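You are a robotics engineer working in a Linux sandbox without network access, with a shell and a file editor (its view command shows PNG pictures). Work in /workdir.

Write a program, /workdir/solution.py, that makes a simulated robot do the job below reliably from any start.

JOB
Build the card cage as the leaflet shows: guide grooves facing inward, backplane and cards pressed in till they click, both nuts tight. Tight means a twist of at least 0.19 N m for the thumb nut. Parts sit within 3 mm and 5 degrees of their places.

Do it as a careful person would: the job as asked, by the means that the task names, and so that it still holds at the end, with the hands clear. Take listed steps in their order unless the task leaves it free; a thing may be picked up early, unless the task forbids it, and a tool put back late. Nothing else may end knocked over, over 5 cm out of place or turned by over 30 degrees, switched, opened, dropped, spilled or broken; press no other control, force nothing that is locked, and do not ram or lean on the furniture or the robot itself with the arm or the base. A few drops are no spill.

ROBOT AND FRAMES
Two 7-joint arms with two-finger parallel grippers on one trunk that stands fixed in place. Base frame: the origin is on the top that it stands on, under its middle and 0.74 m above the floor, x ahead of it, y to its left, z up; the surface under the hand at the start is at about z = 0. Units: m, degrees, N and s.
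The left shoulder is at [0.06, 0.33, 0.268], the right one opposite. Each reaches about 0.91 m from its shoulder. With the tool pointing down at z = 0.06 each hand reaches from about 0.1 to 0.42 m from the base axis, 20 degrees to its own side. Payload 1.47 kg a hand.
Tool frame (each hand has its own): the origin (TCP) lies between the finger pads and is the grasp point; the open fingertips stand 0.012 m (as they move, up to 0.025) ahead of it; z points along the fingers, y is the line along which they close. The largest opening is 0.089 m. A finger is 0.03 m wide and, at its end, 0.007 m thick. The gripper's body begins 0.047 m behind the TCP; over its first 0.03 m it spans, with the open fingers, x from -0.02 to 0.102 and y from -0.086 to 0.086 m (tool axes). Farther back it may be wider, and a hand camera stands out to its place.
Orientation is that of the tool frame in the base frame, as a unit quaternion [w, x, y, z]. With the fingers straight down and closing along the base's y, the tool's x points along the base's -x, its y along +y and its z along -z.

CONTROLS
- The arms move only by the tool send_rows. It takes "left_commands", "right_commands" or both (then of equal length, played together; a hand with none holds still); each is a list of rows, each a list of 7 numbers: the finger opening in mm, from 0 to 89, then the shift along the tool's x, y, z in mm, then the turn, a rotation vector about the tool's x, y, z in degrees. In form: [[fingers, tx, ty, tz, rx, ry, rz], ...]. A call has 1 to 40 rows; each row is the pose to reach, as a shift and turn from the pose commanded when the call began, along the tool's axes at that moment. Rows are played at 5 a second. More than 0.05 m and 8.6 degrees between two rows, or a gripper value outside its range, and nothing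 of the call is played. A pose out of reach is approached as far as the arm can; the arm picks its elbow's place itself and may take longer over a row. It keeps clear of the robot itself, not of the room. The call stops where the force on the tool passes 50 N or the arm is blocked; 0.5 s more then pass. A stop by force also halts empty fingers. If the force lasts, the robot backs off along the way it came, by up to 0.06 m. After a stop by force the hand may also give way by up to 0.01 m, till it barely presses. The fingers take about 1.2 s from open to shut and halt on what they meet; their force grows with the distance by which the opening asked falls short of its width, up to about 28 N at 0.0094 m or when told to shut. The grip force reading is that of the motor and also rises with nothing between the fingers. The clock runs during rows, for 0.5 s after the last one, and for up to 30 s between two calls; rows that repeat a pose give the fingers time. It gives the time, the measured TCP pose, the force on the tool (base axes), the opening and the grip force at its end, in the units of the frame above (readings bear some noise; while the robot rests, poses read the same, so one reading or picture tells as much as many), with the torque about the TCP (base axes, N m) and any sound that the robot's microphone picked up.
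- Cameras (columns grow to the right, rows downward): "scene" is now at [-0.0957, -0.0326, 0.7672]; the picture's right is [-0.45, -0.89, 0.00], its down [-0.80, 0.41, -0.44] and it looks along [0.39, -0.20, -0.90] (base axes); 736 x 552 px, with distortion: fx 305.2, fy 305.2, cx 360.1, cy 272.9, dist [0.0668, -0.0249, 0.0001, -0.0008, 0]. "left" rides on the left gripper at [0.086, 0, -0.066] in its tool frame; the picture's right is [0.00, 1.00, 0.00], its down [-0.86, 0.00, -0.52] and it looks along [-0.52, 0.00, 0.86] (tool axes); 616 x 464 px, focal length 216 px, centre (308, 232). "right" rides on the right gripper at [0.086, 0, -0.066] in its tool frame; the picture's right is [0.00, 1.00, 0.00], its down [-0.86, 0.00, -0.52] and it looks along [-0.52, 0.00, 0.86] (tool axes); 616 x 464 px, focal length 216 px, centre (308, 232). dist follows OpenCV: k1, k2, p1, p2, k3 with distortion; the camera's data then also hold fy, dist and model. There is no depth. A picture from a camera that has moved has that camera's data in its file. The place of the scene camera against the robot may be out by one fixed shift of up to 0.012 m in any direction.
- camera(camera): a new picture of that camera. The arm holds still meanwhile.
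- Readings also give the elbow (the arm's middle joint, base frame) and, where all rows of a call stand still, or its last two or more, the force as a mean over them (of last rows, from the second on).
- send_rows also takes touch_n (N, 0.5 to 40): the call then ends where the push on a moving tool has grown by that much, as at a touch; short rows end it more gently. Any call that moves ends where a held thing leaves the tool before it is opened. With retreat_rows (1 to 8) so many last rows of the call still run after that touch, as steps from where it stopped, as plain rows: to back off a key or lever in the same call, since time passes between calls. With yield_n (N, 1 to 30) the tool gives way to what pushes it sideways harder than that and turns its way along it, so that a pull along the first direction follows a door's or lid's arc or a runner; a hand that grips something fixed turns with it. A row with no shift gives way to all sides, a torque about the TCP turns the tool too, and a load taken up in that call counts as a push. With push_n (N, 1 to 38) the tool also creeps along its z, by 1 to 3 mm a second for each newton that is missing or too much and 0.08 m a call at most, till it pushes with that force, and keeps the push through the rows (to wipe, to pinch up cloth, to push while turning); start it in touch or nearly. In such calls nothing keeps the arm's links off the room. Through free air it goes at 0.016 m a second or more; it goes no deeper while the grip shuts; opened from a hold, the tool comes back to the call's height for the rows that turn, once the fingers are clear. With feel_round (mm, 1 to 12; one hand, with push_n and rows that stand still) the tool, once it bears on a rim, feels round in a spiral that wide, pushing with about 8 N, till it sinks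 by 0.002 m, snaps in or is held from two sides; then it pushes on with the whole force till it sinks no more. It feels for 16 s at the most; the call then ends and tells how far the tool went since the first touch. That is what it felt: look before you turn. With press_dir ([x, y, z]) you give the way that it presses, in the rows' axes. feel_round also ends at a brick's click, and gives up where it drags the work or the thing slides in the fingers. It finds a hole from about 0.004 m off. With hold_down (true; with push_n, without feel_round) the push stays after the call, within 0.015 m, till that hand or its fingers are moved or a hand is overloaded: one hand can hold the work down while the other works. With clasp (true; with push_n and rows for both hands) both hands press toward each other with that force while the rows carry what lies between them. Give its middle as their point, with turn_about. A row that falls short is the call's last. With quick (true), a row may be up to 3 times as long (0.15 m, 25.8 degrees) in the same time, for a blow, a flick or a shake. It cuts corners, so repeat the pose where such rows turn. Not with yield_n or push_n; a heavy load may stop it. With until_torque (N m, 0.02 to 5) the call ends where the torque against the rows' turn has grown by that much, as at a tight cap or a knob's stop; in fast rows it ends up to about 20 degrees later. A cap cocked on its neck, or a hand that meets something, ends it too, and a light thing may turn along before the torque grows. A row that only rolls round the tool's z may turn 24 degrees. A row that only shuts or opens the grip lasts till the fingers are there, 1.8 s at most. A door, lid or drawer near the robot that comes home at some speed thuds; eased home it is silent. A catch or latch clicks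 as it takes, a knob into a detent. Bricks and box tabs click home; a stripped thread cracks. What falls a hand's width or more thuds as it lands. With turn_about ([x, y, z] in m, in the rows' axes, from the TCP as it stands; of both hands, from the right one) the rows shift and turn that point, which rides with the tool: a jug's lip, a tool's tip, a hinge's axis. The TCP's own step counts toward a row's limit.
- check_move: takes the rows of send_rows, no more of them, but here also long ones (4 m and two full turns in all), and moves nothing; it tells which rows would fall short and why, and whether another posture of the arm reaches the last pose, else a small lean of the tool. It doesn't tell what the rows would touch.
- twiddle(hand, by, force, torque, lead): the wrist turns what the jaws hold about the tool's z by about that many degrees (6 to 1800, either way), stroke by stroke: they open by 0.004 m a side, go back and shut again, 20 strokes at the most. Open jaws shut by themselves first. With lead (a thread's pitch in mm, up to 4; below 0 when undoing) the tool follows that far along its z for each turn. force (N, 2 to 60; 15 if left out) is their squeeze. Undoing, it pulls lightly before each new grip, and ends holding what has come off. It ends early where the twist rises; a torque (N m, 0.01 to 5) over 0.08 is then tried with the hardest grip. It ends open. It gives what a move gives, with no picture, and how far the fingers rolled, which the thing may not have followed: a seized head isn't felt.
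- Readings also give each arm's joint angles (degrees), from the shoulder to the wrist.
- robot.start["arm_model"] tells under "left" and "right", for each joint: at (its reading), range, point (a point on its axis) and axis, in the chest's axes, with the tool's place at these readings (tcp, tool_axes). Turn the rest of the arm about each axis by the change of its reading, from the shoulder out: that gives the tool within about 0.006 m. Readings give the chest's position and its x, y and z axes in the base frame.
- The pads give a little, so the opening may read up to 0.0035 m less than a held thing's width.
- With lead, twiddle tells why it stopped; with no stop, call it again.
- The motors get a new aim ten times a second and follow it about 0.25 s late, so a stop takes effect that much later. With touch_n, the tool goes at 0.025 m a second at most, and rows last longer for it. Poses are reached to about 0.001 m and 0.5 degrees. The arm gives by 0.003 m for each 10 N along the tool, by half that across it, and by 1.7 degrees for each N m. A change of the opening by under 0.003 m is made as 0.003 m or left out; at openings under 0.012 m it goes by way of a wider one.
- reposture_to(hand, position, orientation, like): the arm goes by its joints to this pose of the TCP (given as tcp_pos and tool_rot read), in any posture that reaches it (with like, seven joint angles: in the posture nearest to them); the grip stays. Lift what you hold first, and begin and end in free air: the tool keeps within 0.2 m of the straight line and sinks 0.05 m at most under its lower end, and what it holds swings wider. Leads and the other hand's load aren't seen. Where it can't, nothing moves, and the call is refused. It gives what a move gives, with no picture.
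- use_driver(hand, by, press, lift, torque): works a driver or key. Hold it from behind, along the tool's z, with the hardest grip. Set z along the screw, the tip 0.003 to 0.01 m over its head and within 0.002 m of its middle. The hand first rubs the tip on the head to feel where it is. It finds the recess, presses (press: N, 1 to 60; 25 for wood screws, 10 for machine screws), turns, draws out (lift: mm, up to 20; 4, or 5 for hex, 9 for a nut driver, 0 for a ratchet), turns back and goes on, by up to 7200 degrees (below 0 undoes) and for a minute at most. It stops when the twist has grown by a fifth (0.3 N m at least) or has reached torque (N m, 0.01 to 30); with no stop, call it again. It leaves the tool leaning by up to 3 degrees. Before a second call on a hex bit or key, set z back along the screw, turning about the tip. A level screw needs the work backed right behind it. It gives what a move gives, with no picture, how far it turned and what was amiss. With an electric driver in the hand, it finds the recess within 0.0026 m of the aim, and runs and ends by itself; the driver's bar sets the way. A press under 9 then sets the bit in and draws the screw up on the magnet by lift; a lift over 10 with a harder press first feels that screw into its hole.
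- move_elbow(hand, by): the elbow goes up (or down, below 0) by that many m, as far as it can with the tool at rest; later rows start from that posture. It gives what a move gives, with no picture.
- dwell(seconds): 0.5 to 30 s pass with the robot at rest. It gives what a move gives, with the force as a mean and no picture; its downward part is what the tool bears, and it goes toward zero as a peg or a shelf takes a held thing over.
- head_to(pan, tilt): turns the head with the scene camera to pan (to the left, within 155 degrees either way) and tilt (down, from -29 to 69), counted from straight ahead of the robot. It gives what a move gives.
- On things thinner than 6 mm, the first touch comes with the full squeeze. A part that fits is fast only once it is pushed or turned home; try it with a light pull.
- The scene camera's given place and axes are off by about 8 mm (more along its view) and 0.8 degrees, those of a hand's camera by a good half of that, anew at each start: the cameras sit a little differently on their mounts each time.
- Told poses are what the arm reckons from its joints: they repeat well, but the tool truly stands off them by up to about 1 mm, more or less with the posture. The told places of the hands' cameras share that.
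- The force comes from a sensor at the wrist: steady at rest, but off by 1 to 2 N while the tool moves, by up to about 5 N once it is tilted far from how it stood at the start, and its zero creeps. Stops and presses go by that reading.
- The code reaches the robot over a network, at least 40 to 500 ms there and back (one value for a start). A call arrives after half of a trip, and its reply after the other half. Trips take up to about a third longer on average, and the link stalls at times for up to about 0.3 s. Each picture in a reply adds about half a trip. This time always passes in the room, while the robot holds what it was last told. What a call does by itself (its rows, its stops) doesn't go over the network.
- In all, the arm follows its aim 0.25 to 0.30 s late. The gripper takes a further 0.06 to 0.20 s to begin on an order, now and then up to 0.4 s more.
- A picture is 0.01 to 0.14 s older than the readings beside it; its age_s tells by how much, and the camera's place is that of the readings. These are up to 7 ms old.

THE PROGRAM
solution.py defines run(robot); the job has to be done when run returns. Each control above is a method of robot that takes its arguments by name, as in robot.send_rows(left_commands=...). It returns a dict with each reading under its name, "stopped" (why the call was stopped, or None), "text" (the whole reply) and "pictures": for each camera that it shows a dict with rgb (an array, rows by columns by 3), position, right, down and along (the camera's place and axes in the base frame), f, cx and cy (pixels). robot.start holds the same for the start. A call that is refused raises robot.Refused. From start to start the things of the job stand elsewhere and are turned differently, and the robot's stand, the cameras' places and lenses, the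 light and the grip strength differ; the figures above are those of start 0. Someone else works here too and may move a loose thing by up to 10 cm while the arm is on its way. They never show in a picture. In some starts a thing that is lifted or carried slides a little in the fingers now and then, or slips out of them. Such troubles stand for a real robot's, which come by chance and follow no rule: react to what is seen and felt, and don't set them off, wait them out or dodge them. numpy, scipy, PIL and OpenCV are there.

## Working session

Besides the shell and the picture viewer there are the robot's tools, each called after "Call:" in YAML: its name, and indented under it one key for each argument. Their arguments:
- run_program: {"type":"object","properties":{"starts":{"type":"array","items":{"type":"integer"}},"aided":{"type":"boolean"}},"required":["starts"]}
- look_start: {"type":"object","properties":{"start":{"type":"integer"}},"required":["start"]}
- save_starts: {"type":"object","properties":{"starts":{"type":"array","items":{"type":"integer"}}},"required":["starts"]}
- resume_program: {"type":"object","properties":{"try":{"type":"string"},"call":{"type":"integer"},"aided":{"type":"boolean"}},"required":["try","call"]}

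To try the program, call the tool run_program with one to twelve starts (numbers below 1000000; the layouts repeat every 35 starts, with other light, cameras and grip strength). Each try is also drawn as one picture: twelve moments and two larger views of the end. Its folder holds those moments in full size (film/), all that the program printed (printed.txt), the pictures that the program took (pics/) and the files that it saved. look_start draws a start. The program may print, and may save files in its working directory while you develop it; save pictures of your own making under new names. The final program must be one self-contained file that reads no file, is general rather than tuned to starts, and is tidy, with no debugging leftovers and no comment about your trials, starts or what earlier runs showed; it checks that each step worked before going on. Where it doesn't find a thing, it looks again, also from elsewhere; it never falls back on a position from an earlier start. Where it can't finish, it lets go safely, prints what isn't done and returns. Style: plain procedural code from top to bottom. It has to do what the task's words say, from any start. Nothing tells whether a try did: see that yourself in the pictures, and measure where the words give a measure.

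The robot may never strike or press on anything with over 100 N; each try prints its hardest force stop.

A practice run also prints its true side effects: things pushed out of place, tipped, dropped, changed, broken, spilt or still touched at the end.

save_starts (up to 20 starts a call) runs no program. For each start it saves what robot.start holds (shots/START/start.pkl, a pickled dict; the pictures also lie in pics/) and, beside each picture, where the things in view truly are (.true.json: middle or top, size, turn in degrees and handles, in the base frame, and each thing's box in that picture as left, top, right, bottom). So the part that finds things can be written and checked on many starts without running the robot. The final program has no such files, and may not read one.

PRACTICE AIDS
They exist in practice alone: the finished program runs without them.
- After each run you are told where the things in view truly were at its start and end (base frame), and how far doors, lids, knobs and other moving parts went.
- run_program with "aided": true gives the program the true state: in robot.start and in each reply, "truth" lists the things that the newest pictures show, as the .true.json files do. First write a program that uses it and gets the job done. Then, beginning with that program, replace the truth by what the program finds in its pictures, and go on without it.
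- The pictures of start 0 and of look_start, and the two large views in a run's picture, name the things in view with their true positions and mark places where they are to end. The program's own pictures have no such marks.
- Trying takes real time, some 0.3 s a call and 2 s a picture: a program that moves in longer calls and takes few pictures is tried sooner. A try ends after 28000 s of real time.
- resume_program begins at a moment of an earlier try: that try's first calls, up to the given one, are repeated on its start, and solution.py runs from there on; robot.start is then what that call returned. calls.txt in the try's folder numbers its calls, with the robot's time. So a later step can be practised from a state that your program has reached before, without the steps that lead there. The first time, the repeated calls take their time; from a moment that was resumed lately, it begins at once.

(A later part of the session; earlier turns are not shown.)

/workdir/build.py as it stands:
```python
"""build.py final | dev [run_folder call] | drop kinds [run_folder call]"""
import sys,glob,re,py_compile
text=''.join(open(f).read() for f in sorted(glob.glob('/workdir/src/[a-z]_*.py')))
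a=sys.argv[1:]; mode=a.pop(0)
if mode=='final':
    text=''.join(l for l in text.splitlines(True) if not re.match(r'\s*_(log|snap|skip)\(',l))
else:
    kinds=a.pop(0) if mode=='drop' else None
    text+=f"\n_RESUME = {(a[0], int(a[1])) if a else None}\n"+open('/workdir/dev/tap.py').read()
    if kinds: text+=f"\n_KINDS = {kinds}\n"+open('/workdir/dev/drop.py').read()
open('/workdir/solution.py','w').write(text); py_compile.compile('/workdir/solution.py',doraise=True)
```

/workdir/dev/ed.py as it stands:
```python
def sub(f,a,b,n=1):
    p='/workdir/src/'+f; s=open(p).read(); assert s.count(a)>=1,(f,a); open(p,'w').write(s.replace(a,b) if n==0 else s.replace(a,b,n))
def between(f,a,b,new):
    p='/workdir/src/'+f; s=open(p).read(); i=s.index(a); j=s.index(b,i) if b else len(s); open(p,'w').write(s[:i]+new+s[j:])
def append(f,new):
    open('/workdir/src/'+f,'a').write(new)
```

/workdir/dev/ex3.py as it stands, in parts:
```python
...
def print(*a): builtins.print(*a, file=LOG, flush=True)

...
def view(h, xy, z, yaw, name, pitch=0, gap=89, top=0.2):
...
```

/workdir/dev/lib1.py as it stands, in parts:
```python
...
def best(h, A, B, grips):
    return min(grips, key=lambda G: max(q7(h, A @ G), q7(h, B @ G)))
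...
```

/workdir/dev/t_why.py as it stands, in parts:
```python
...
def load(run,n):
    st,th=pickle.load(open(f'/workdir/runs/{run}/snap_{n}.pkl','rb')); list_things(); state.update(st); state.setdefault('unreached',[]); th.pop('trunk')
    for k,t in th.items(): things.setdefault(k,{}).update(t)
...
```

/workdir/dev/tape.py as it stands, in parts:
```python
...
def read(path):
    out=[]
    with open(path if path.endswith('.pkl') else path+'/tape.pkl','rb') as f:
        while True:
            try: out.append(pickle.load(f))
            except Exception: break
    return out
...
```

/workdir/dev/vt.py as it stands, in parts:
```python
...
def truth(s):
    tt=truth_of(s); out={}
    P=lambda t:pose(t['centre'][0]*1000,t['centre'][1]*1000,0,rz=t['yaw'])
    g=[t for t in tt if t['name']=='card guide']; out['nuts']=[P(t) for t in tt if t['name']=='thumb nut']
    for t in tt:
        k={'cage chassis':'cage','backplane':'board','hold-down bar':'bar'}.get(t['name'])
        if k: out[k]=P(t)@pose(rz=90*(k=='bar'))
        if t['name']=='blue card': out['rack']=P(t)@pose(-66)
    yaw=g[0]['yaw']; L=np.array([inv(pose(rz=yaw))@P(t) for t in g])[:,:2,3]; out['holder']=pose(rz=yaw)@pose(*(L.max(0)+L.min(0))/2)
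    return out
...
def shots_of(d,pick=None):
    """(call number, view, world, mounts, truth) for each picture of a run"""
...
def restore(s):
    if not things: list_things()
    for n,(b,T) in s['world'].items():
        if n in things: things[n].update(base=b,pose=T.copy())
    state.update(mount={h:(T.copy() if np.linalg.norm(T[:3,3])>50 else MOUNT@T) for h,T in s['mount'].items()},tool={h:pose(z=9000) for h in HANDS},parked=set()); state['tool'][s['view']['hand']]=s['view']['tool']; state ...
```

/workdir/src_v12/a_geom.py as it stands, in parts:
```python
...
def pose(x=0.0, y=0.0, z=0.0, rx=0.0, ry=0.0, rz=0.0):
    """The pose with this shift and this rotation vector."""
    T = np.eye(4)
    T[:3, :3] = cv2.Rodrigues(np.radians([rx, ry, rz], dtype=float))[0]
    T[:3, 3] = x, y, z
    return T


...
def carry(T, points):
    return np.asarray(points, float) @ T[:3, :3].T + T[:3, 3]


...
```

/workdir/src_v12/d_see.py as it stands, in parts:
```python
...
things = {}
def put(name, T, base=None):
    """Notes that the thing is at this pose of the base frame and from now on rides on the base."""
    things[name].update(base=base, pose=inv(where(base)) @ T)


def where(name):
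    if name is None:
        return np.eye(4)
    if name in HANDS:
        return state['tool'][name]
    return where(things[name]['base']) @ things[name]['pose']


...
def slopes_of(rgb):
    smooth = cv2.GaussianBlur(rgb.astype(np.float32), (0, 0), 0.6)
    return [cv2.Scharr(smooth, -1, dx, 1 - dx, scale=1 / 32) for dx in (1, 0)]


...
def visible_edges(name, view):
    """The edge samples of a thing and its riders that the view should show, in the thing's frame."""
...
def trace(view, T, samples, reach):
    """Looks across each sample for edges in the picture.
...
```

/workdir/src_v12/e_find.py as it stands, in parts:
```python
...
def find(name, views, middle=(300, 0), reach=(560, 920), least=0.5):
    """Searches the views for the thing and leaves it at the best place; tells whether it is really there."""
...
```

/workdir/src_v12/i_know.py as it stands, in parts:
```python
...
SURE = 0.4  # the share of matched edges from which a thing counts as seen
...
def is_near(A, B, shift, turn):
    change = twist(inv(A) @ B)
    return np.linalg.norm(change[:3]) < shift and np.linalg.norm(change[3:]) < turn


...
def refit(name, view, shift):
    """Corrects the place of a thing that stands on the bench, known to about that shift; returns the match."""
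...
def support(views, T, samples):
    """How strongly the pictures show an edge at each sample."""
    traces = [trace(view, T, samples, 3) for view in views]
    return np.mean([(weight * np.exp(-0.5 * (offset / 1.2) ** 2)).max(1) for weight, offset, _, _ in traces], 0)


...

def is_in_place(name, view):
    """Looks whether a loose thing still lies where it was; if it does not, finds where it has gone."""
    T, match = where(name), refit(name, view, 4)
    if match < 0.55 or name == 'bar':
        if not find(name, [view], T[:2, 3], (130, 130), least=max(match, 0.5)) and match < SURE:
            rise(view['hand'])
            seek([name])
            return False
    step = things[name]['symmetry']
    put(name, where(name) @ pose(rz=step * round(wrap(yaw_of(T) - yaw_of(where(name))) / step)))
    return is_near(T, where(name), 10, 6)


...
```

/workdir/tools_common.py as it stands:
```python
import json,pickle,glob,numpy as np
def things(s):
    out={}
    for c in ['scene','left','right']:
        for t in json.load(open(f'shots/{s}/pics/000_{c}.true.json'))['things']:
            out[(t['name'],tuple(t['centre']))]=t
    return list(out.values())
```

```bash
cd /workdir && cat > dev/t_bar.py <<'EOF'
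from vt import *
import re,sys,pickle
out=[]
for d in sorted(glob.glob('/workdir/runs/03[3-9]_*')):
    if not os.path.exists(d+'/tape.pkl') or not os.path.exists(d+'/log.txt'): continue
    L=open(d+'/log.txt').read().split('\n'); ns=[]
    if 'at call' not in ''.join(L[:400]) : pass
    for a,b in zip(L,L[1:]):
        m=re.match(r'\s*\[(\d+)\] camera',a)
        if m and 'refit bar' in b and 'TRUE' in b: ns.append(int(m.group(1)))
    first=[int(m.group(1)) for m in (re.match(r'\s*\[(\d+)\]',l) for l in L) if m]
    if not ns or first[0]>1: continue
    try: S=shots_of(os.path.basename(d),lambda k,r:k in ns)
    except Exception as e: print(d,e); continue
    for s in S: s['view']['slopes']=None
    out+=S; print(d,ns,len(S),flush=True)
pickle.dump(out,open('/workdir/dev/bars.pkl','wb'))
EOF
cd dev && cat tape.py && python3 t_bar.py
```

```text
import pickle,cv2,numpy as np,glob,sys
sys.path.insert(0,'/workdir')
np.set_printoptions(precision=2,suppress=True,linewidth=200)
def read(path):
    out=[]
    with open(path if path.endswith('.pkl') else path+'/tape.pkl','rb') as f:
        while True:
            try: out.append(pickle.load(f))
            except Exception: break
    return out
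def pic_of(r,h):
    p=dict(r['pictures'][h]); p['rgb']=cv2.imdecode(p['png'],1); return p
def src(*names,g=None):
    for n in names: exec(compile(open(glob.glob(f'/workdir/src/{n}_*.py')[0]).read(),n,'exec'),g)
/workdir/runs/033_start1 [Errno 2] No such file or directory: '033_start1/tape.pkl'
/workdir/runs/033_start12 [Errno 2] No such file or directory: '033_start12/tape.pkl'
/workdir/runs/033_start23 [Errno 2] No such file or directory: '033_start23/tape.pkl'
/workdir/runs/033_start4 [Errno 2] No such file or directory: '033_start4/tape.pkl'
/workdir/runs/033_start55 [Errno 2] No such file or directory: '033_start55/tape.pkl'
/workdir/runs/034_start55 [Errno 2] No such file or directory: '034_start55/tape.pkl'
/workdir/runs/034_start58 [Errno 2] No such file or directory: '034_start58/tape.pkl'
/workdir/runs/034_start69 [Errno 2] No such file or directory: '034_start69/tape.pkl'
/workdir/runs/034_start70 [Errno 2] No such file or directory: '034_start70/tape.pkl'
/workdir/runs/034_start75 [Errno 2] No such file or directory: '034_start75/tape.pkl'
/workdir/runs/034_start76 [Errno 2] No such file or directory: '034_start76/tape.pkl'
/workdir/runs/034_start77 [Errno 2] No such file or directory: '034_start77/tape.pkl'
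/workdir/runs/034_start78 [Errno 2] No such file or directory: '034_start78/tape.pkl'
/workdir/runs/034_start79 [Errno 2] No such file or directory: '034_start79/tape.pkl'
/workdir/runs/034_start80 [Errno 2] No such file or directory: '034_start80/tape.pkl'
/workdir/runs/034_start81 [Errno 2] No such file or directory: '034_start81/tape.pkl'
/workdir/runs/034_start82 [Errno 2] No such file or directory: '034_start82/tape.pkl'
/workdir/runs/036_start83 [Errno 2] No such file or directory: '036_start83/tape.pkl'
/workdir/runs/036_start85 [Errno 2] No such file or directory: '036_start85/tape.pkl'
/workdir/runs/036_start87 [Errno 2] No such file or directory: '036_start87/tape.pkl'
/workdir/runs/036_start91 [Errno 2] No such file or directory: '036_start91/tape.pkl'
/workdir/runs/037_start100 [Errno 2] No such file or directory: '037_start100/tape.pkl'
/workdir/runs/037_start101 [Errno 2] No such file or directory: '037_start101/tape.pkl'
/workdir/runs/037_start102 [Errno 2] No such file or directory: '037_start102/tape.pkl'
/workdir/runs/037_start103 [Errno 2] No such file or directory: '037_start103/tape.pkl'
/workdir/runs/037_start104 [Errno 2] No such file or directory: '037_start104/tape.pkl'
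/workdir/runs/037_start120 [Errno 2] No such file or directory: '037_start120/tape.pkl'
/workdir/runs/037_start122 [Errno 2] No such file or directory: '037_start122/tape.pkl'
/workdir/runs/037_start95 [Errno 2] No such file or directory: '037_start95/tape.pkl'
/workdir/runs/037_start96 [Errno 2] No such file or directory: '037_start96/tape.pkl'
/workdir/runs/037_start97 [Errno 2] No such file or directory: '037_start97/tape.pkl'
/workdir/runs/037_start98 [Errno 2] No such file or directory: '037_start98/tape.pkl'
/workdir/runs/037_start99 [Errno 2] No such file or directory: '037_start99/tape.pkl'
/workdir/runs/038_start105 [Errno 2] No such file or directory: '038_start105/tape.pkl'
/workdir/runs/038_start106 [Errno 2] No such file or directory: '038_start106/tape.pkl'
/workdir/runs/038_start107 [Errno 2] No such file or directory: '038_start107/tape.pkl'
/workdir/runs/038_start108 [Errno 2] No such file or directory: '038_start108/tape.pkl'
/workdir/runs/038_start109 [Errno 2] No such file or directory: '038_start109/tape.pkl'
/workdir/runs/038_start110 [Errno 2] No such file or directory: '038_start110/tape.pkl'
/workdir/runs/038_start111 [Errno 2] No such file or directory: '038_start111/tape.pkl'
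/workdir/runs/038_start112 [Errno 2] No such file or directory: '038_start112/tape.pkl'
/workdir/runs/038_start113 [Errno 2] No such file or directory: '038_start113/tape.pkl'
/workdir/runs/038_start114 [Errno 2] No such file or directory: '038_start114/tape.pkl'
/workdir/runs/038_start132 [Errno 2] No such file or directory: '038_start132/tape.pkl'
/workdir/runs/038_start138 [Errno 2] No such file or directory: '038_start138/tape.pkl'
/workdir/runs/039_start115 [Errno 2] No such file or directory: '039_start115/tape.pkl'
/workdir/runs/039_start116 [Errno 2] No such file or directory: '039_start116/tape.pkl'
/workdir/runs/039_start117 [Errno 2] No such file or directory: '039_start117/tape.pkl'
/workdir/runs/039_start119 [Errno 2] No such file or directory: '039_start119/tape.pkl'
/workdir/runs/039_start121 [Errno 2] No such file or directory: '039_start121/tape.pkl'
```

```bash
cd /workdir/dev && sed -i 's/shots_of(os.path.basename(d),/shots_of(d,/' t_bar.py && python3 t_bar.py 2>&1 | tail -50
```

```text
/workdir/runs/033_start1 [58, 61] 2
/workdir/runs/033_start12 [93, 96] 2
/workdir/runs/033_start23 [70, 73] 2
/workdir/runs/033_start4 [70, 73] 2
/workdir/runs/033_start55 [97, 99, 101, 103, 106] 5
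/workdir/runs/034_start55 [308, 311] 2
/workdir/runs/034_start58 [303, 306] 2
/workdir/runs/034_start69 [305, 308] 2
/workdir/runs/034_start70 [329, 332] 2
/workdir/runs/034_start75 [280, 283] 2
/workdir/runs/034_start76 [298, 301] 2
/workdir/runs/034_start77 [292, 295] 2
/workdir/runs/034_start78 [293, 296] 2
/workdir/runs/034_start79 [283, 286] 2
/workdir/runs/034_start80 [285, 288] 2
/workdir/runs/034_start81 [308, 311] 2
/workdir/runs/034_start82 [299, 302] 2
/workdir/runs/036_start83 [307, 310] 2
/workdir/runs/036_start85 [373, 376] 2
/workdir/runs/036_start87 [354, 357] 2
/workdir/runs/036_start91 [320, 323] 2
/workdir/runs/037_start100 [325, 328] 2
/workdir/runs/037_start101 [317, 320] 2
/workdir/runs/037_start102 [282, 285] 2
/workdir/runs/037_start103 [284, 287, 408, 411] 4
/workdir/runs/037_start104 [297, 300] 2
/workdir/runs/037_start120 [312, 315] 2
/workdir/runs/037_start122 [300, 303] 2
/workdir/runs/037_start95 [304, 307] 2
/workdir/runs/037_start96 [368, 371] 2
/workdir/runs/037_start97 [278, 281] 2
/workdir/runs/037_start98 [381, 384] 2
/workdir/runs/037_start99 [293, 296] 2
/workdir/runs/038_start105 [304, 307] 2
/workdir/runs/038_start106 [280, 283] 2
/workdir/runs/038_start107 [307, 310] 2
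/workdir/runs/038_start108 [285, 288] 2
/workdir/runs/038_start109 [302, 305] 2
/workdir/runs/038_start110 [279, 282] 2
/workdir/runs/038_start111 [310, 313] 2
/workdir/runs/038_start112 [288, 291] 2
/workdir/runs/038_start113 [292, 295] 2
/workdir/runs/038_start114 [310, 313] 2
/workdir/runs/038_start132 [297, 300] 2
/workdir/runs/038_start138 [278, 281] 2
/workdir/runs/039_start115 [291, 294] 2
/workdir/runs/039_start116 [287, 290] 2
/workdir/runs/039_start117 [322, 325] 2
/workdir/runs/039_start119 [289, 292] 2
/workdir/runs/039_start121 [307, 310] 2
```

```bash
cd /workdir/dev && cat > t_bar2.py <<'EOF'
from vt import *
import pickle
S=pickle.load(open('bars.pkl','rb'))
def err(s):
    tr=s['truth']; tr=tr['things'] if isinstance(tr,dict) else tr
    t=[t for t in tr if t['name']=='hold-down bar']
    if not t: return np.full(3,np.nan)
    T=where('bar'); return (np.array(t[0]['centre'])*1000-carry(T,(0,0,6)))@T[:3,:3]
def scan(view,rng=np.arange(-10,10.1,0.25)):
    T=where('bar'); sm=visible_edges('bar',view)
    tell=abs(trace(view,T,sm,1)[2][:,1])>0.25
    if tell.sum()==0: return 0,0,0,0
    sm=[x[tell] for x in sm]
    sc=np.array([support([view],T@pose(y=y),sm).mean() for y in rng])
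    k=sc.argmax(); other=sc[abs(rng-rng[k])>2].max()
    return rng[k],sc[k],other,tell.sum()
for s in S:
    s['view']['slopes']=slopes_of(s['view']['rgb']); restore(s); v=s['view']
    if things['bar']['base'] is not None: continue
    e0=err(s); m=refit('bar',v,4); e1=err(s); T=where('bar')
    if m<0.4: continue
    y,sc,ot,n=scan(v)
    high=v['tool'][2,3]>120; e2=np.nan
    if high:
        put('bar',s['world']['bar'][1]); is_in_place('bar',v); e2=err(s)[1]
    print(s['run'][-12:],'H' if high else '    L',f"tilt {np.degrees(np.arccos(-v['tool'][2,2])):.0f} before {e0[1]:5.1f} refit {e1[1]:5.1f} scan {e1[1]-y:5.1f} ({sc:.2f} {ot:.2f} n={n}) inplace {e2:5.1f}")
    s['view']['slopes']=None
EOF
python3 t_bar2.py
```

```text
s/033_start1 H tilt 0 before   0.3 refit   0.5 scan   0.5 (0.75 0.30 n=36) inplace   0.5
s/033_start1     L tilt 0 before   0.6 refit   0.6 scan   0.6 (0.74 0.31 n=40) inplace   nan
/033_start12 H tilt 0 before   1.3 refit   0.7 scan   1.0 (0.65 0.31 n=36) inplace   0.7
/033_start12     L tilt 0 before   0.8 refit  -0.2 scan  -0.2 (0.58 0.23 n=32) inplace   nan
/033_start23 H tilt 0 before   0.1 refit   0.2 scan   0.2 (0.70 0.32 n=32) inplace   0.2
/033_start23     L tilt 0 before   0.4 refit   0.0 scan   0.3 (0.73 0.35 n=18) inplace   nan
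s/033_start4 H tilt 0 before   0.8 refit  -0.6 scan  -0.8 (0.49 0.22 n=36) inplace  -0.4
s/033_start4     L tilt 0 before  -0.4 refit   0.3 scan   0.1 (0.61 0.27 n=18) inplace   nan
/033_start55 H tilt 0 before   1.7 refit  12.4 scan  12.4 (0.28 0.22 n=36) inplace  12.4
/033_start55 H tilt 0 before  35.0 refit  35.2 scan  35.4 (0.04 0.04 n=25) inplace  10.7
/033_start55 H tilt 10 before  -8.1 refit  -3.3 scan   3.4 (0.29 0.19 n=36) inplace   3.7
/033_start55 H tilt 0 before  -2.0 refit -11.2 scan -11.4 (0.32 0.27 n=36) inplace -11.2
/033_start55     L tilt 0 before  -2.7 refit  -2.6 scan  -1.4 (0.28 0.24 n=34) inplace   nan
/034_start55 H tilt 10 before   1.7 refit   0.1 scan  -0.4 (0.44 0.28 n=36) inplace   0.1
/034_start55     L tilt 10 before   0.0 refit  -0.1 scan  -0.1 (0.47 0.18 n=22) inplace   nan
/034_start58 H tilt 0 before   0.1 refit   0.6 scan   0.6 (0.63 0.28 n=36) inplace   0.6
/034_start58     L tilt 0 before   0.6 refit   0.1 scan  -0.2 (0.70 0.32 n=18) inplace   nan
/034_start69 H tilt 0 before  -1.9 refit   0.2 scan   0.4 (0.70 0.31 n=36) inplace   0.2
/034_start69     L tilt 0 before   0.2 refit   0.2 scan   0.2 (0.69 0.31 n=40) inplace   nan
/034_start70 H tilt 0 before   6.6 refit   0.1 scan  -0.1 (0.63 0.28 n=36) inplace   0.1
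/034_start70     L tilt 0 before   0.2 refit   0.4 scan   0.4 (0.61 0.33 n=40) inplace   nan
/034_start75 H tilt 0 before  -8.5 refit  -8.7 scan   0.8 (0.63 0.28 n=36) inplace   0.8
/034_start75     L tilt 0 before   0.8 refit   1.0 scan   1.0 (0.55 0.34 n=34) inplace   nan
/034_start76 H tilt 0 before  -0.5 refit  -0.3 scan  -0.0 (0.62 0.29 n=36) inplace  -0.3
/034_start76     L tilt 0 before  -0.3 refit  -0.2 scan  -0.2 (0.61 0.33 n=40) inplace   nan
/034_start77 H tilt 0 before   0.0 refit  -0.1 scan  -0.9 (0.61 0.35 n=36) inplace  -0.1
/034_start77     L tilt 0 before  -0.3 refit  -0.5 scan  -0.5 (0.65 0.35 n=40) inplace   nan
/034_start78 H tilt 0 before   0.6 refit  -0.2 scan  -0.2 (0.72 0.32 n=36) inplace  -0.2
/034_start78     L tilt 0 before  -0.2 refit  -0.2 scan  -0.2 (0.71 0.26 n=40) inplace   nan
/034_start79 H tilt 10 before   0.3 refit   0.3 scan  -0.2 (0.62 0.35 n=36) inplace   0.5
/034_start79     L tilt 10 before   0.4 refit   1.0 scan   1.0 (0.58 0.42 n=41) inplace   nan
/034_start80 H tilt 30 before   0.3 refit  -0.1 scan  -0.8 (0.72 0.45 n=18) inplace  -0.1
/034_start80     L tilt 30 before   0.0 refit  -2.1 scan -12.1 (0.81 0.77 n=4) inplace   nan
/034_start81 H tilt 30 before   0.5 refit  -0.3 scan  -0.0 (0.74 0.46 n=18) inplace  -0.1
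/034_start81     L tilt 30 before  -0.2 refit   0.2 scan   1.0 (0.62 0.39 n=8) inplace   nan
/034_start82 H tilt 0 before   1.4 refit   0.7 scan   0.7 (0.75 0.30 n=36) inplace   0.7
/034_start82     L tilt 0 before   0.7 refit   0.4 scan   0.4 (0.67 0.39 n=34) inplace   nan
/036_start83 H tilt 0 before  -0.3 refit  -0.5 scan  -0.3 (0.69 0.30 n=36) inplace  -0.5
/036_start83     L tilt 0 before  -0.5 refit   1.2 scan  -0.5 (0.49 0.36 n=40) inplace   nan
/036_start85 H tilt 10 before   8.0 refit  -0.6 scan  -0.4 (0.61 0.32 n=36) inplace  -0.6
/036_start85     L tilt 10 before  -0.6 refit  -1.3 scan  -1.1 (0.69 0.33 n=45) inplace   nan
/036_start87 H tilt 20 before  -1.2 refit  -1.0 scan  -0.5 (0.66 0.43 n=18) inplace  -1.0
/036_start87     L tilt 20 before  -0.9 refit   1.8 scan   3.1 (0.54 0.42 n=18) inplace   nan
/036_start91 H tilt 0 before   0.3 refit   0.5 scan   0.2 (0.51 0.21 n=36) inplace   0.5
/036_start91     L tilt 0 before   0.5 refit   0.7 scan   0.7 (0.53 0.29 n=34) inplace   nan
037_start100 H tilt 0 before  -0.6 refit  -0.3 scan  -0.3 (0.73 0.33 n=36) inplace  -0.3
037_start100     L tilt 0 before  -0.3 refit  -0.3 scan  -0.3 (0.73 0.28 n=40) inplace   nan
037_start101 H tilt 0 before   0.1 refit  -0.2 scan  -0.2 (0.66 0.30 n=36) inplace  -0.2
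037_start101     L tilt 0 before  -0.3 refit  -0.3 scan  -0.3 (0.66 0.30 n=40) inplace   nan
037_start102 H tilt 0 before   0.1 refit  -0.3 scan  -0.3 (0.73 0.27 n=36) inplace  -0.3
037_start102     L tilt 0 before  -0.3 refit  -0.0 scan  -0.0 (0.69 0.30 n=40) inplace   nan
037_start103 H tilt 30 before  -0.6 refit  -0.4 scan   0.4 (0.71 0.47 n=18) inplace  -0.4
037_start103     L tilt 30 before  -0.5 refit   2.7 scan  12.7 (0.75 0.73 n=4) inplace   nan
037_start103 H tilt 10 before   2.3 refit   0.4 scan  -0.1 (0.53 0.29 n=36) inplace   0.5
037_start103     L tilt 10 before   0.5 refit   0.4 scan   1.4 (0.41 0.33 n=45) inplace   nan
037_start104 H tilt 0 before   2.4 refit   0.3 scan   0.1 (0.66 0.29 n=36) inplace   0.3
037_start104     L tilt 0 before   0.3 refit  -0.3 scan  -0.3 (0.64 0.30 n=40) inplace   nan
037_start120 H tilt 10 before   8.8 refit   6.3 scan  -0.5 (0.78 0.38 n=36) inplace  -0.6
037_start120     L tilt 10 before  -0.5 refit  -1.2 scan  -1.2 (0.72 0.37 n=45) inplace   nan
037_start122 H tilt 10 before   5.6 refit   0.0 scan   0.0 (0.77 0.27 n=18) inplace   0.0
037_start122     L tilt 10 before  -0.0 refit   0.8 scan   0.8 (0.80 0.22 n=22) inplace   nan
/037_start95 H tilt 10 before  -0.7 refit   0.1 scan   0.3 (0.60 0.32 n=40) inplace   0.1
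/037_start95     L tilt 10 before   0.1 refit   0.3 scan   1.0 (0.54 0.32 n=34) inplace   nan
/037_start96 H tilt 0 before   0.8 refit  -0.3 scan  -0.0 (0.69 0.29 n=36) inplace  -0.3
/037_start96     L tilt 0 before  -0.3 refit  -0.5 scan  -0.5 (0.68 0.30 n=40) inplace   nan
/037_start97 H tilt 30 before  -0.2 refit  -1.0 scan  -1.5 (0.56 0.40 n=18) inplace  -1.0
/037_start97     L tilt 30 before  -1.1 refit  -4.0 scan -14.0 (0.76 0.72 n=4) inplace   nan
/037_start98 H tilt 0 before  -1.9 refit  -0.4 scan  -0.2 (0.68 0.25 n=36) inplace  -0.4
/037_start98     L tilt 0 before  -0.4 refit  -0.0 scan  -0.0 (0.65 0.25 n=40) inplace   nan
/037_start99 H tilt 0 before   0.4 refit   0.6 scan   0.6 (0.69 0.38 n=36) inplace   0.6
/037_start99     L tilt 0 before   0.5 refit   0.9 scan   0.9 (0.66 0.30 n=27) inplace   nan
038_start105 H tilt 0 before  -0.8 refit  -0.3 scan  -0.0 (0.63 0.24 n=36) inplace  -0.3
038_start105     L tilt 0 before  -0.0 refit  -0.2 scan  -0.2 (0.58 0.31 n=40) inplace   nan
038_start106 H tilt 0 before  -0.1 refit   0.8 scan   0.8 (0.73 0.28 n=36) inplace   0.8
038_start106     L tilt 0 before   0.8 refit   0.7 scan   0.7 (0.70 0.29 n=40) inplace   nan
038_start107 H tilt 0 before   1.7 refit   0.9 scan   0.7 (0.65 0.40 n=36) inplace   0.9
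038_start107     L tilt 0 before   0.9 refit   1.0 scan   1.0 (0.57 0.17 n=22) inplace   nan
038_start108 H tilt 10 before   1.1 refit   0.1 scan   0.1 (0.53 0.26 n=30) inplace   0.1
038_start108     L tilt 10 before  -0.5 refit  -1.0 scan  -1.0 (0.58 0.37 n=18) inplace   nan
038_start109 H tilt 0 before  -0.8 refit  -0.7 scan  -0.7 (0.58 0.20 n=36) inplace  -0.7
038_start109     L tilt 0 before  -0.7 refit  -0.0 scan   0.2 (0.64 0.30 n=18) inplace   nan
038_start110 H tilt 0 before  -9.8 refit  -0.4 scan  -0.4 (0.57 0.26 n=36) inplace  -0.4
038_start110     L tilt 0 before  -0.4 refit   0.1 scan   0.6 (0.57 0.21 n=34) inplace   nan
038_start111 H tilt 0 before   0.4 refit   0.1 scan  -0.1 (0.73 0.29 n=36) inplace   0.1
038_start111     L tilt 0 before   0.1 refit  -0.0 scan  -0.0 (0.68 0.27 n=40) inplace   nan
038_start112 H tilt 0 before  -0.5 refit  -1.0 scan  -1.2 (0.64 0.34 n=36) inplace  -1.0
038_start112     L tilt 0 before  -0.9 refit  -0.7 scan  -0.7 (0.54 0.26 n=40) inplace   nan
038_start113 H tilt 0 before  -1.4 refit  -0.0 scan  -0.3 (0.70 0.31 n=36) inplace  -0.0
038_start113     L tilt 0 before  -0.0 refit   0.4 scan   0.4 (0.64 0.41 n=34) inplace   nan
038_start114 H tilt 10 before   1.0 refit   0.7 scan   1.0 (0.67 0.44 n=36) inplace   0.7
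038_start132 H tilt 30 before  -0.2 refit  -0.3 scan  -0.0 (0.69 0.53 n=18) inplace  -0.3
038_start132     L tilt 30 before  -0.3 refit  -2.6 scan -12.6 (0.85 0.83 n=4) inplace   nan
038_start138 H tilt 30 before   0.2 refit  -0.1 scan   0.2 (0.73 0.40 n=18) inplace   0.2
038_start138     L tilt 30 before   0.2 refit   3.4 scan  13.4 (0.78 0.77 n=4) inplace   nan
039_start115 H tilt 30 before   0.0 refit  -1.3 scan  -0.5 (0.54 0.40 n=30) inplace  -1.3
039_start115     L tilt 30 before  -0.3 refit  -1.1 scan  -1.1 (0.71 0.23 n=32) inplace   nan
039_start116 H tilt 30 before   0.5 refit   0.1 scan   0.9 (0.75 0.58 n=18) inplace   3.1
039_start116     L tilt 30 before   3.1 refit   5.1 scan   5.1 (0.00 0.00 n=0) inplace   nan
039_start117 H tilt 0 before   1.7 refit   0.8 scan   0.8 (0.62 0.20 n=36) inplace   0.8
039_start117     L tilt 0 before   0.8 refit   0.4 scan   0.4 (0.58 0.25 n=40) inplace   nan
039_start119 H tilt 0 before  -0.5 refit  -0.6 scan  -0.3 (0.67 0.33 n=36) inplace  -0.6
039_start119     L tilt 0 before  -0.6 refit  -0.6 scan  -0.6 (0.64 0.36 n=34) inplace   nan
039_start121 H tilt 0 before   1.3 refit   0.1 scan   0.1 (0.66 0.25 n=36) inplace   0.1
039_start121     L tilt 0 before   0.1 refit  -0.6 scan  -0.6 (0.60 0.23 n=34) inplace   nan
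```

```bash
cd /workdir && cat dev/ed.py && python3 - <<'EOF'
import sys; sys.path.insert(0,'dev')
from ed import *
sub('i_know.py','''def is_in_place(name, view):
    """Looks whether''','''def refit_bar(view):
    """Slides the bar lengthwise to where its ends and holes show best."""
    T, samples = where('bar'), visible_edges('bar', view)
    across = abs(samples[1][:, 1]) < 0.95
    if across.sum() > 10:
        ends = [part[across] for part in samples]
        shift = max(np.arange(-8, 8.1, 0.25), key=lambda y: support([view], T @ pose(y=y), ends).sum())
        put('bar', T @ pose(y=shift))


def is_in_place(name, view):
    """Looks whether''')
sub('i_know.py','''            seek([name])
            return False
    step =''','''            seek([name])
            return False
    if name == 'bar':
        refit_bar(view)
    step =''')
EOF
cd dev && cat > t_bar3.py <<'EOF'
from vt import *
import pickle
S=pickle.load(open('bars.pkl','rb')); rng=np.random.default_rng(1)
def err(s):
    tr=s['truth']; tr=tr['things'] if isinstance(tr,dict) else tr
    t=[t for t in tr if t['name']=='hold-down bar']
    if not t: return np.full(3,np.nan)
    T=where('bar'); return (np.array(t[0]['centre'])*1000-carry(T,(0,0,6)))@T[:3,:3]
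def rise(h): pass
def seek(n): raise RuntimeError
for s in S:
    v=s['view']
    if v['tool'][2,3]<120 or s['world']['bar'][0] or '033_start55' in s['run']: continue
    v['slopes']=slopes_of(v['rgb']); restore(s); E=[]
    for y in (0,rng.uniform(-10,10),rng.uniform(-30,30)):
        put('bar',s['world']['bar'][1]@pose(y=y)); is_in_place('bar',v); E.append(err(s)[1])
    print(s['run'][-12:],np.array(E),'!!' if np.abs(E).max()>1.5 else '')
    v['slopes']=None; v.pop('tones',None)
EOF
python3 t_bar3.py
```

```text
def sub(f,a,b,n=1):
    p='/workdir/src/'+f; s=open(p).read(); assert s.count(a)>=1,(f,a); open(p,'w').write(s.replace(a,b) if n==0 else s.replace(a,b,n))
def between(f,a,b,new):
    p='/workdir/src/'+f; s=open(p).read(); i=s.index(a); j=s.index(b,i) if b else len(s); open(p,'w').write(s[:i]+new+s[j:])
def append(f,new):
    open('/workdir/src/'+f,'a').write(new)
s/033_start1 [0.52 0.53 0.53] 
/033_start12 [0.98 0.7  0.7 ] 
/033_start23 [0.23 0.45 0.03] 
s/033_start4 [-0.44 -0.89 -0.43] 
/034_start55 [-0.44 -0.43  0.14] 
/034_start58 [0.65 0.62 0.62] 
/034_start69 [0.44 0.52 0.51] 
/034_start70 [-0.1  -0.03 -0.04] 
/034_start75 [0.79 0.78 0.78] 
/034_start76 [-0.02  0.01 -0.07] 
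/034_start77 [-0.88 -0.17 -0.89] 
/034_start78 [-0.19 -0.19 -0.19] 
/034_start79 [0.5  0.49 0.53] 
/034_start80 [-0.83 -0.67 -1.24] 
/034_start81 [0.35 0.28 0.35] 
/034_start82 [0.68 0.68 0.65] 
/036_start83 [-0.25 -0.26 -0.25] 
/036_start85 [-0.37 -1.16 -4.13] !!
/036_start87 [-0.48 -0.38 -0.6 ] 
/036_start91 [0.23 0.24 0.36] 
037_start100 [-0.32 -0.34 -0.34] 
037_start101 [-0.23 -0.41 -0.28] 
037_start102 [-0.26 -0.56 -0.52] 
037_start103 [0.39 0.38 1.01] 
037_start103 [0.49 0.49 0.49] 
037_start104 [0.07 0.22 0.19] 
037_start120 [-0.8  -0.8  -0.88] 
037_start122 [ 0.01 -0.03 -0.04] 
/037_start95 [0.1  0.07 0.11] 
/037_start96 [-0.02 -0.31 -0.31] 
/037_start97 [-1.54 -2.86 -2.7 ] !!
/037_start98 [-0.18 -0.45 -0.16] 
/037_start99 [0.65 0.79 0.72] 
038_start105 [-0.3   0.01 -0.24] 
038_start106 [0.78 0.75 0.79] 
038_start107 [0.69 1.22 0.71] 
038_start108 [0.37 0.13 0.39] 
038_start109 [-0.71 -0.72 -0.48] 
038_start110 [-0.65 -0.45 -0.7 ] 
038_start111 [0.13 0.13 0.13] 
038_start112 [-1.22 -1.22 -1.22] 
038_start113 [-0.26 -0.06  0.01] 
038_start114 [0.96 0.92 0.66] 
038_start132 [-0.01 -1.18 -0.47] 
038_start138 [0.73 0.72 0.72] 
039_start115 [-0.5  -0.39 -1.46] 
039_start116 [3.4  1.05 0.99] !!
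039_start117 [0.83 0.87 0.87] 
039_start119 [-0.36 -0.49 -0.36] 
039_start121 [ 0.15  0.16 -0.18] 
```

```bash
cd /workdir && cp src_v12/i_know.py src/i_know.py && python3 - <<'EOF'
import sys; sys.path.insert(0,'dev')
from ed import *
between('i_know.py','def is_in_place(name, view):','    step = things','''def is_in_place(name, view):
    """Looks whether a loose thing still lies where it was; if it does not, finds where it has gone."""
    T, match = where(name), refit(name, view, 4)
    if match < 0.55 or name == 'bar':  # the bar's long edges match even where it has been moved lengthwise
        fitted = where(name)
        if not find(name, [view], T[:2, 3], (130, 130), least=max(match, 0.5)) and match < SURE:
            rise(view['hand'])
            seek([name])
            return False
        if match > 0.55 and is_near(fitted, where(name), 4.5, 181):
            put(name, fitted)
''')
EOF
cd dev && python3 t_bar3.py | awk '/!!/{print} END{print NR}'
```

```text
/034_start79 [ 0.28  0.18 -2.25] !!
/036_start85 [ -0.62  -0.66 -12.13] !!
/036_start87 [-0.98  5.37 -1.1 ] !!
037_start101 [-0.23 -0.16  2.7 ] !!
50
```

```bash
cd /workdir && python3 build.py drop "[['guide 2','guide 7'],['red card','blue card'],['bar','first nut','second nut']]"
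```

```text
(no output)
```

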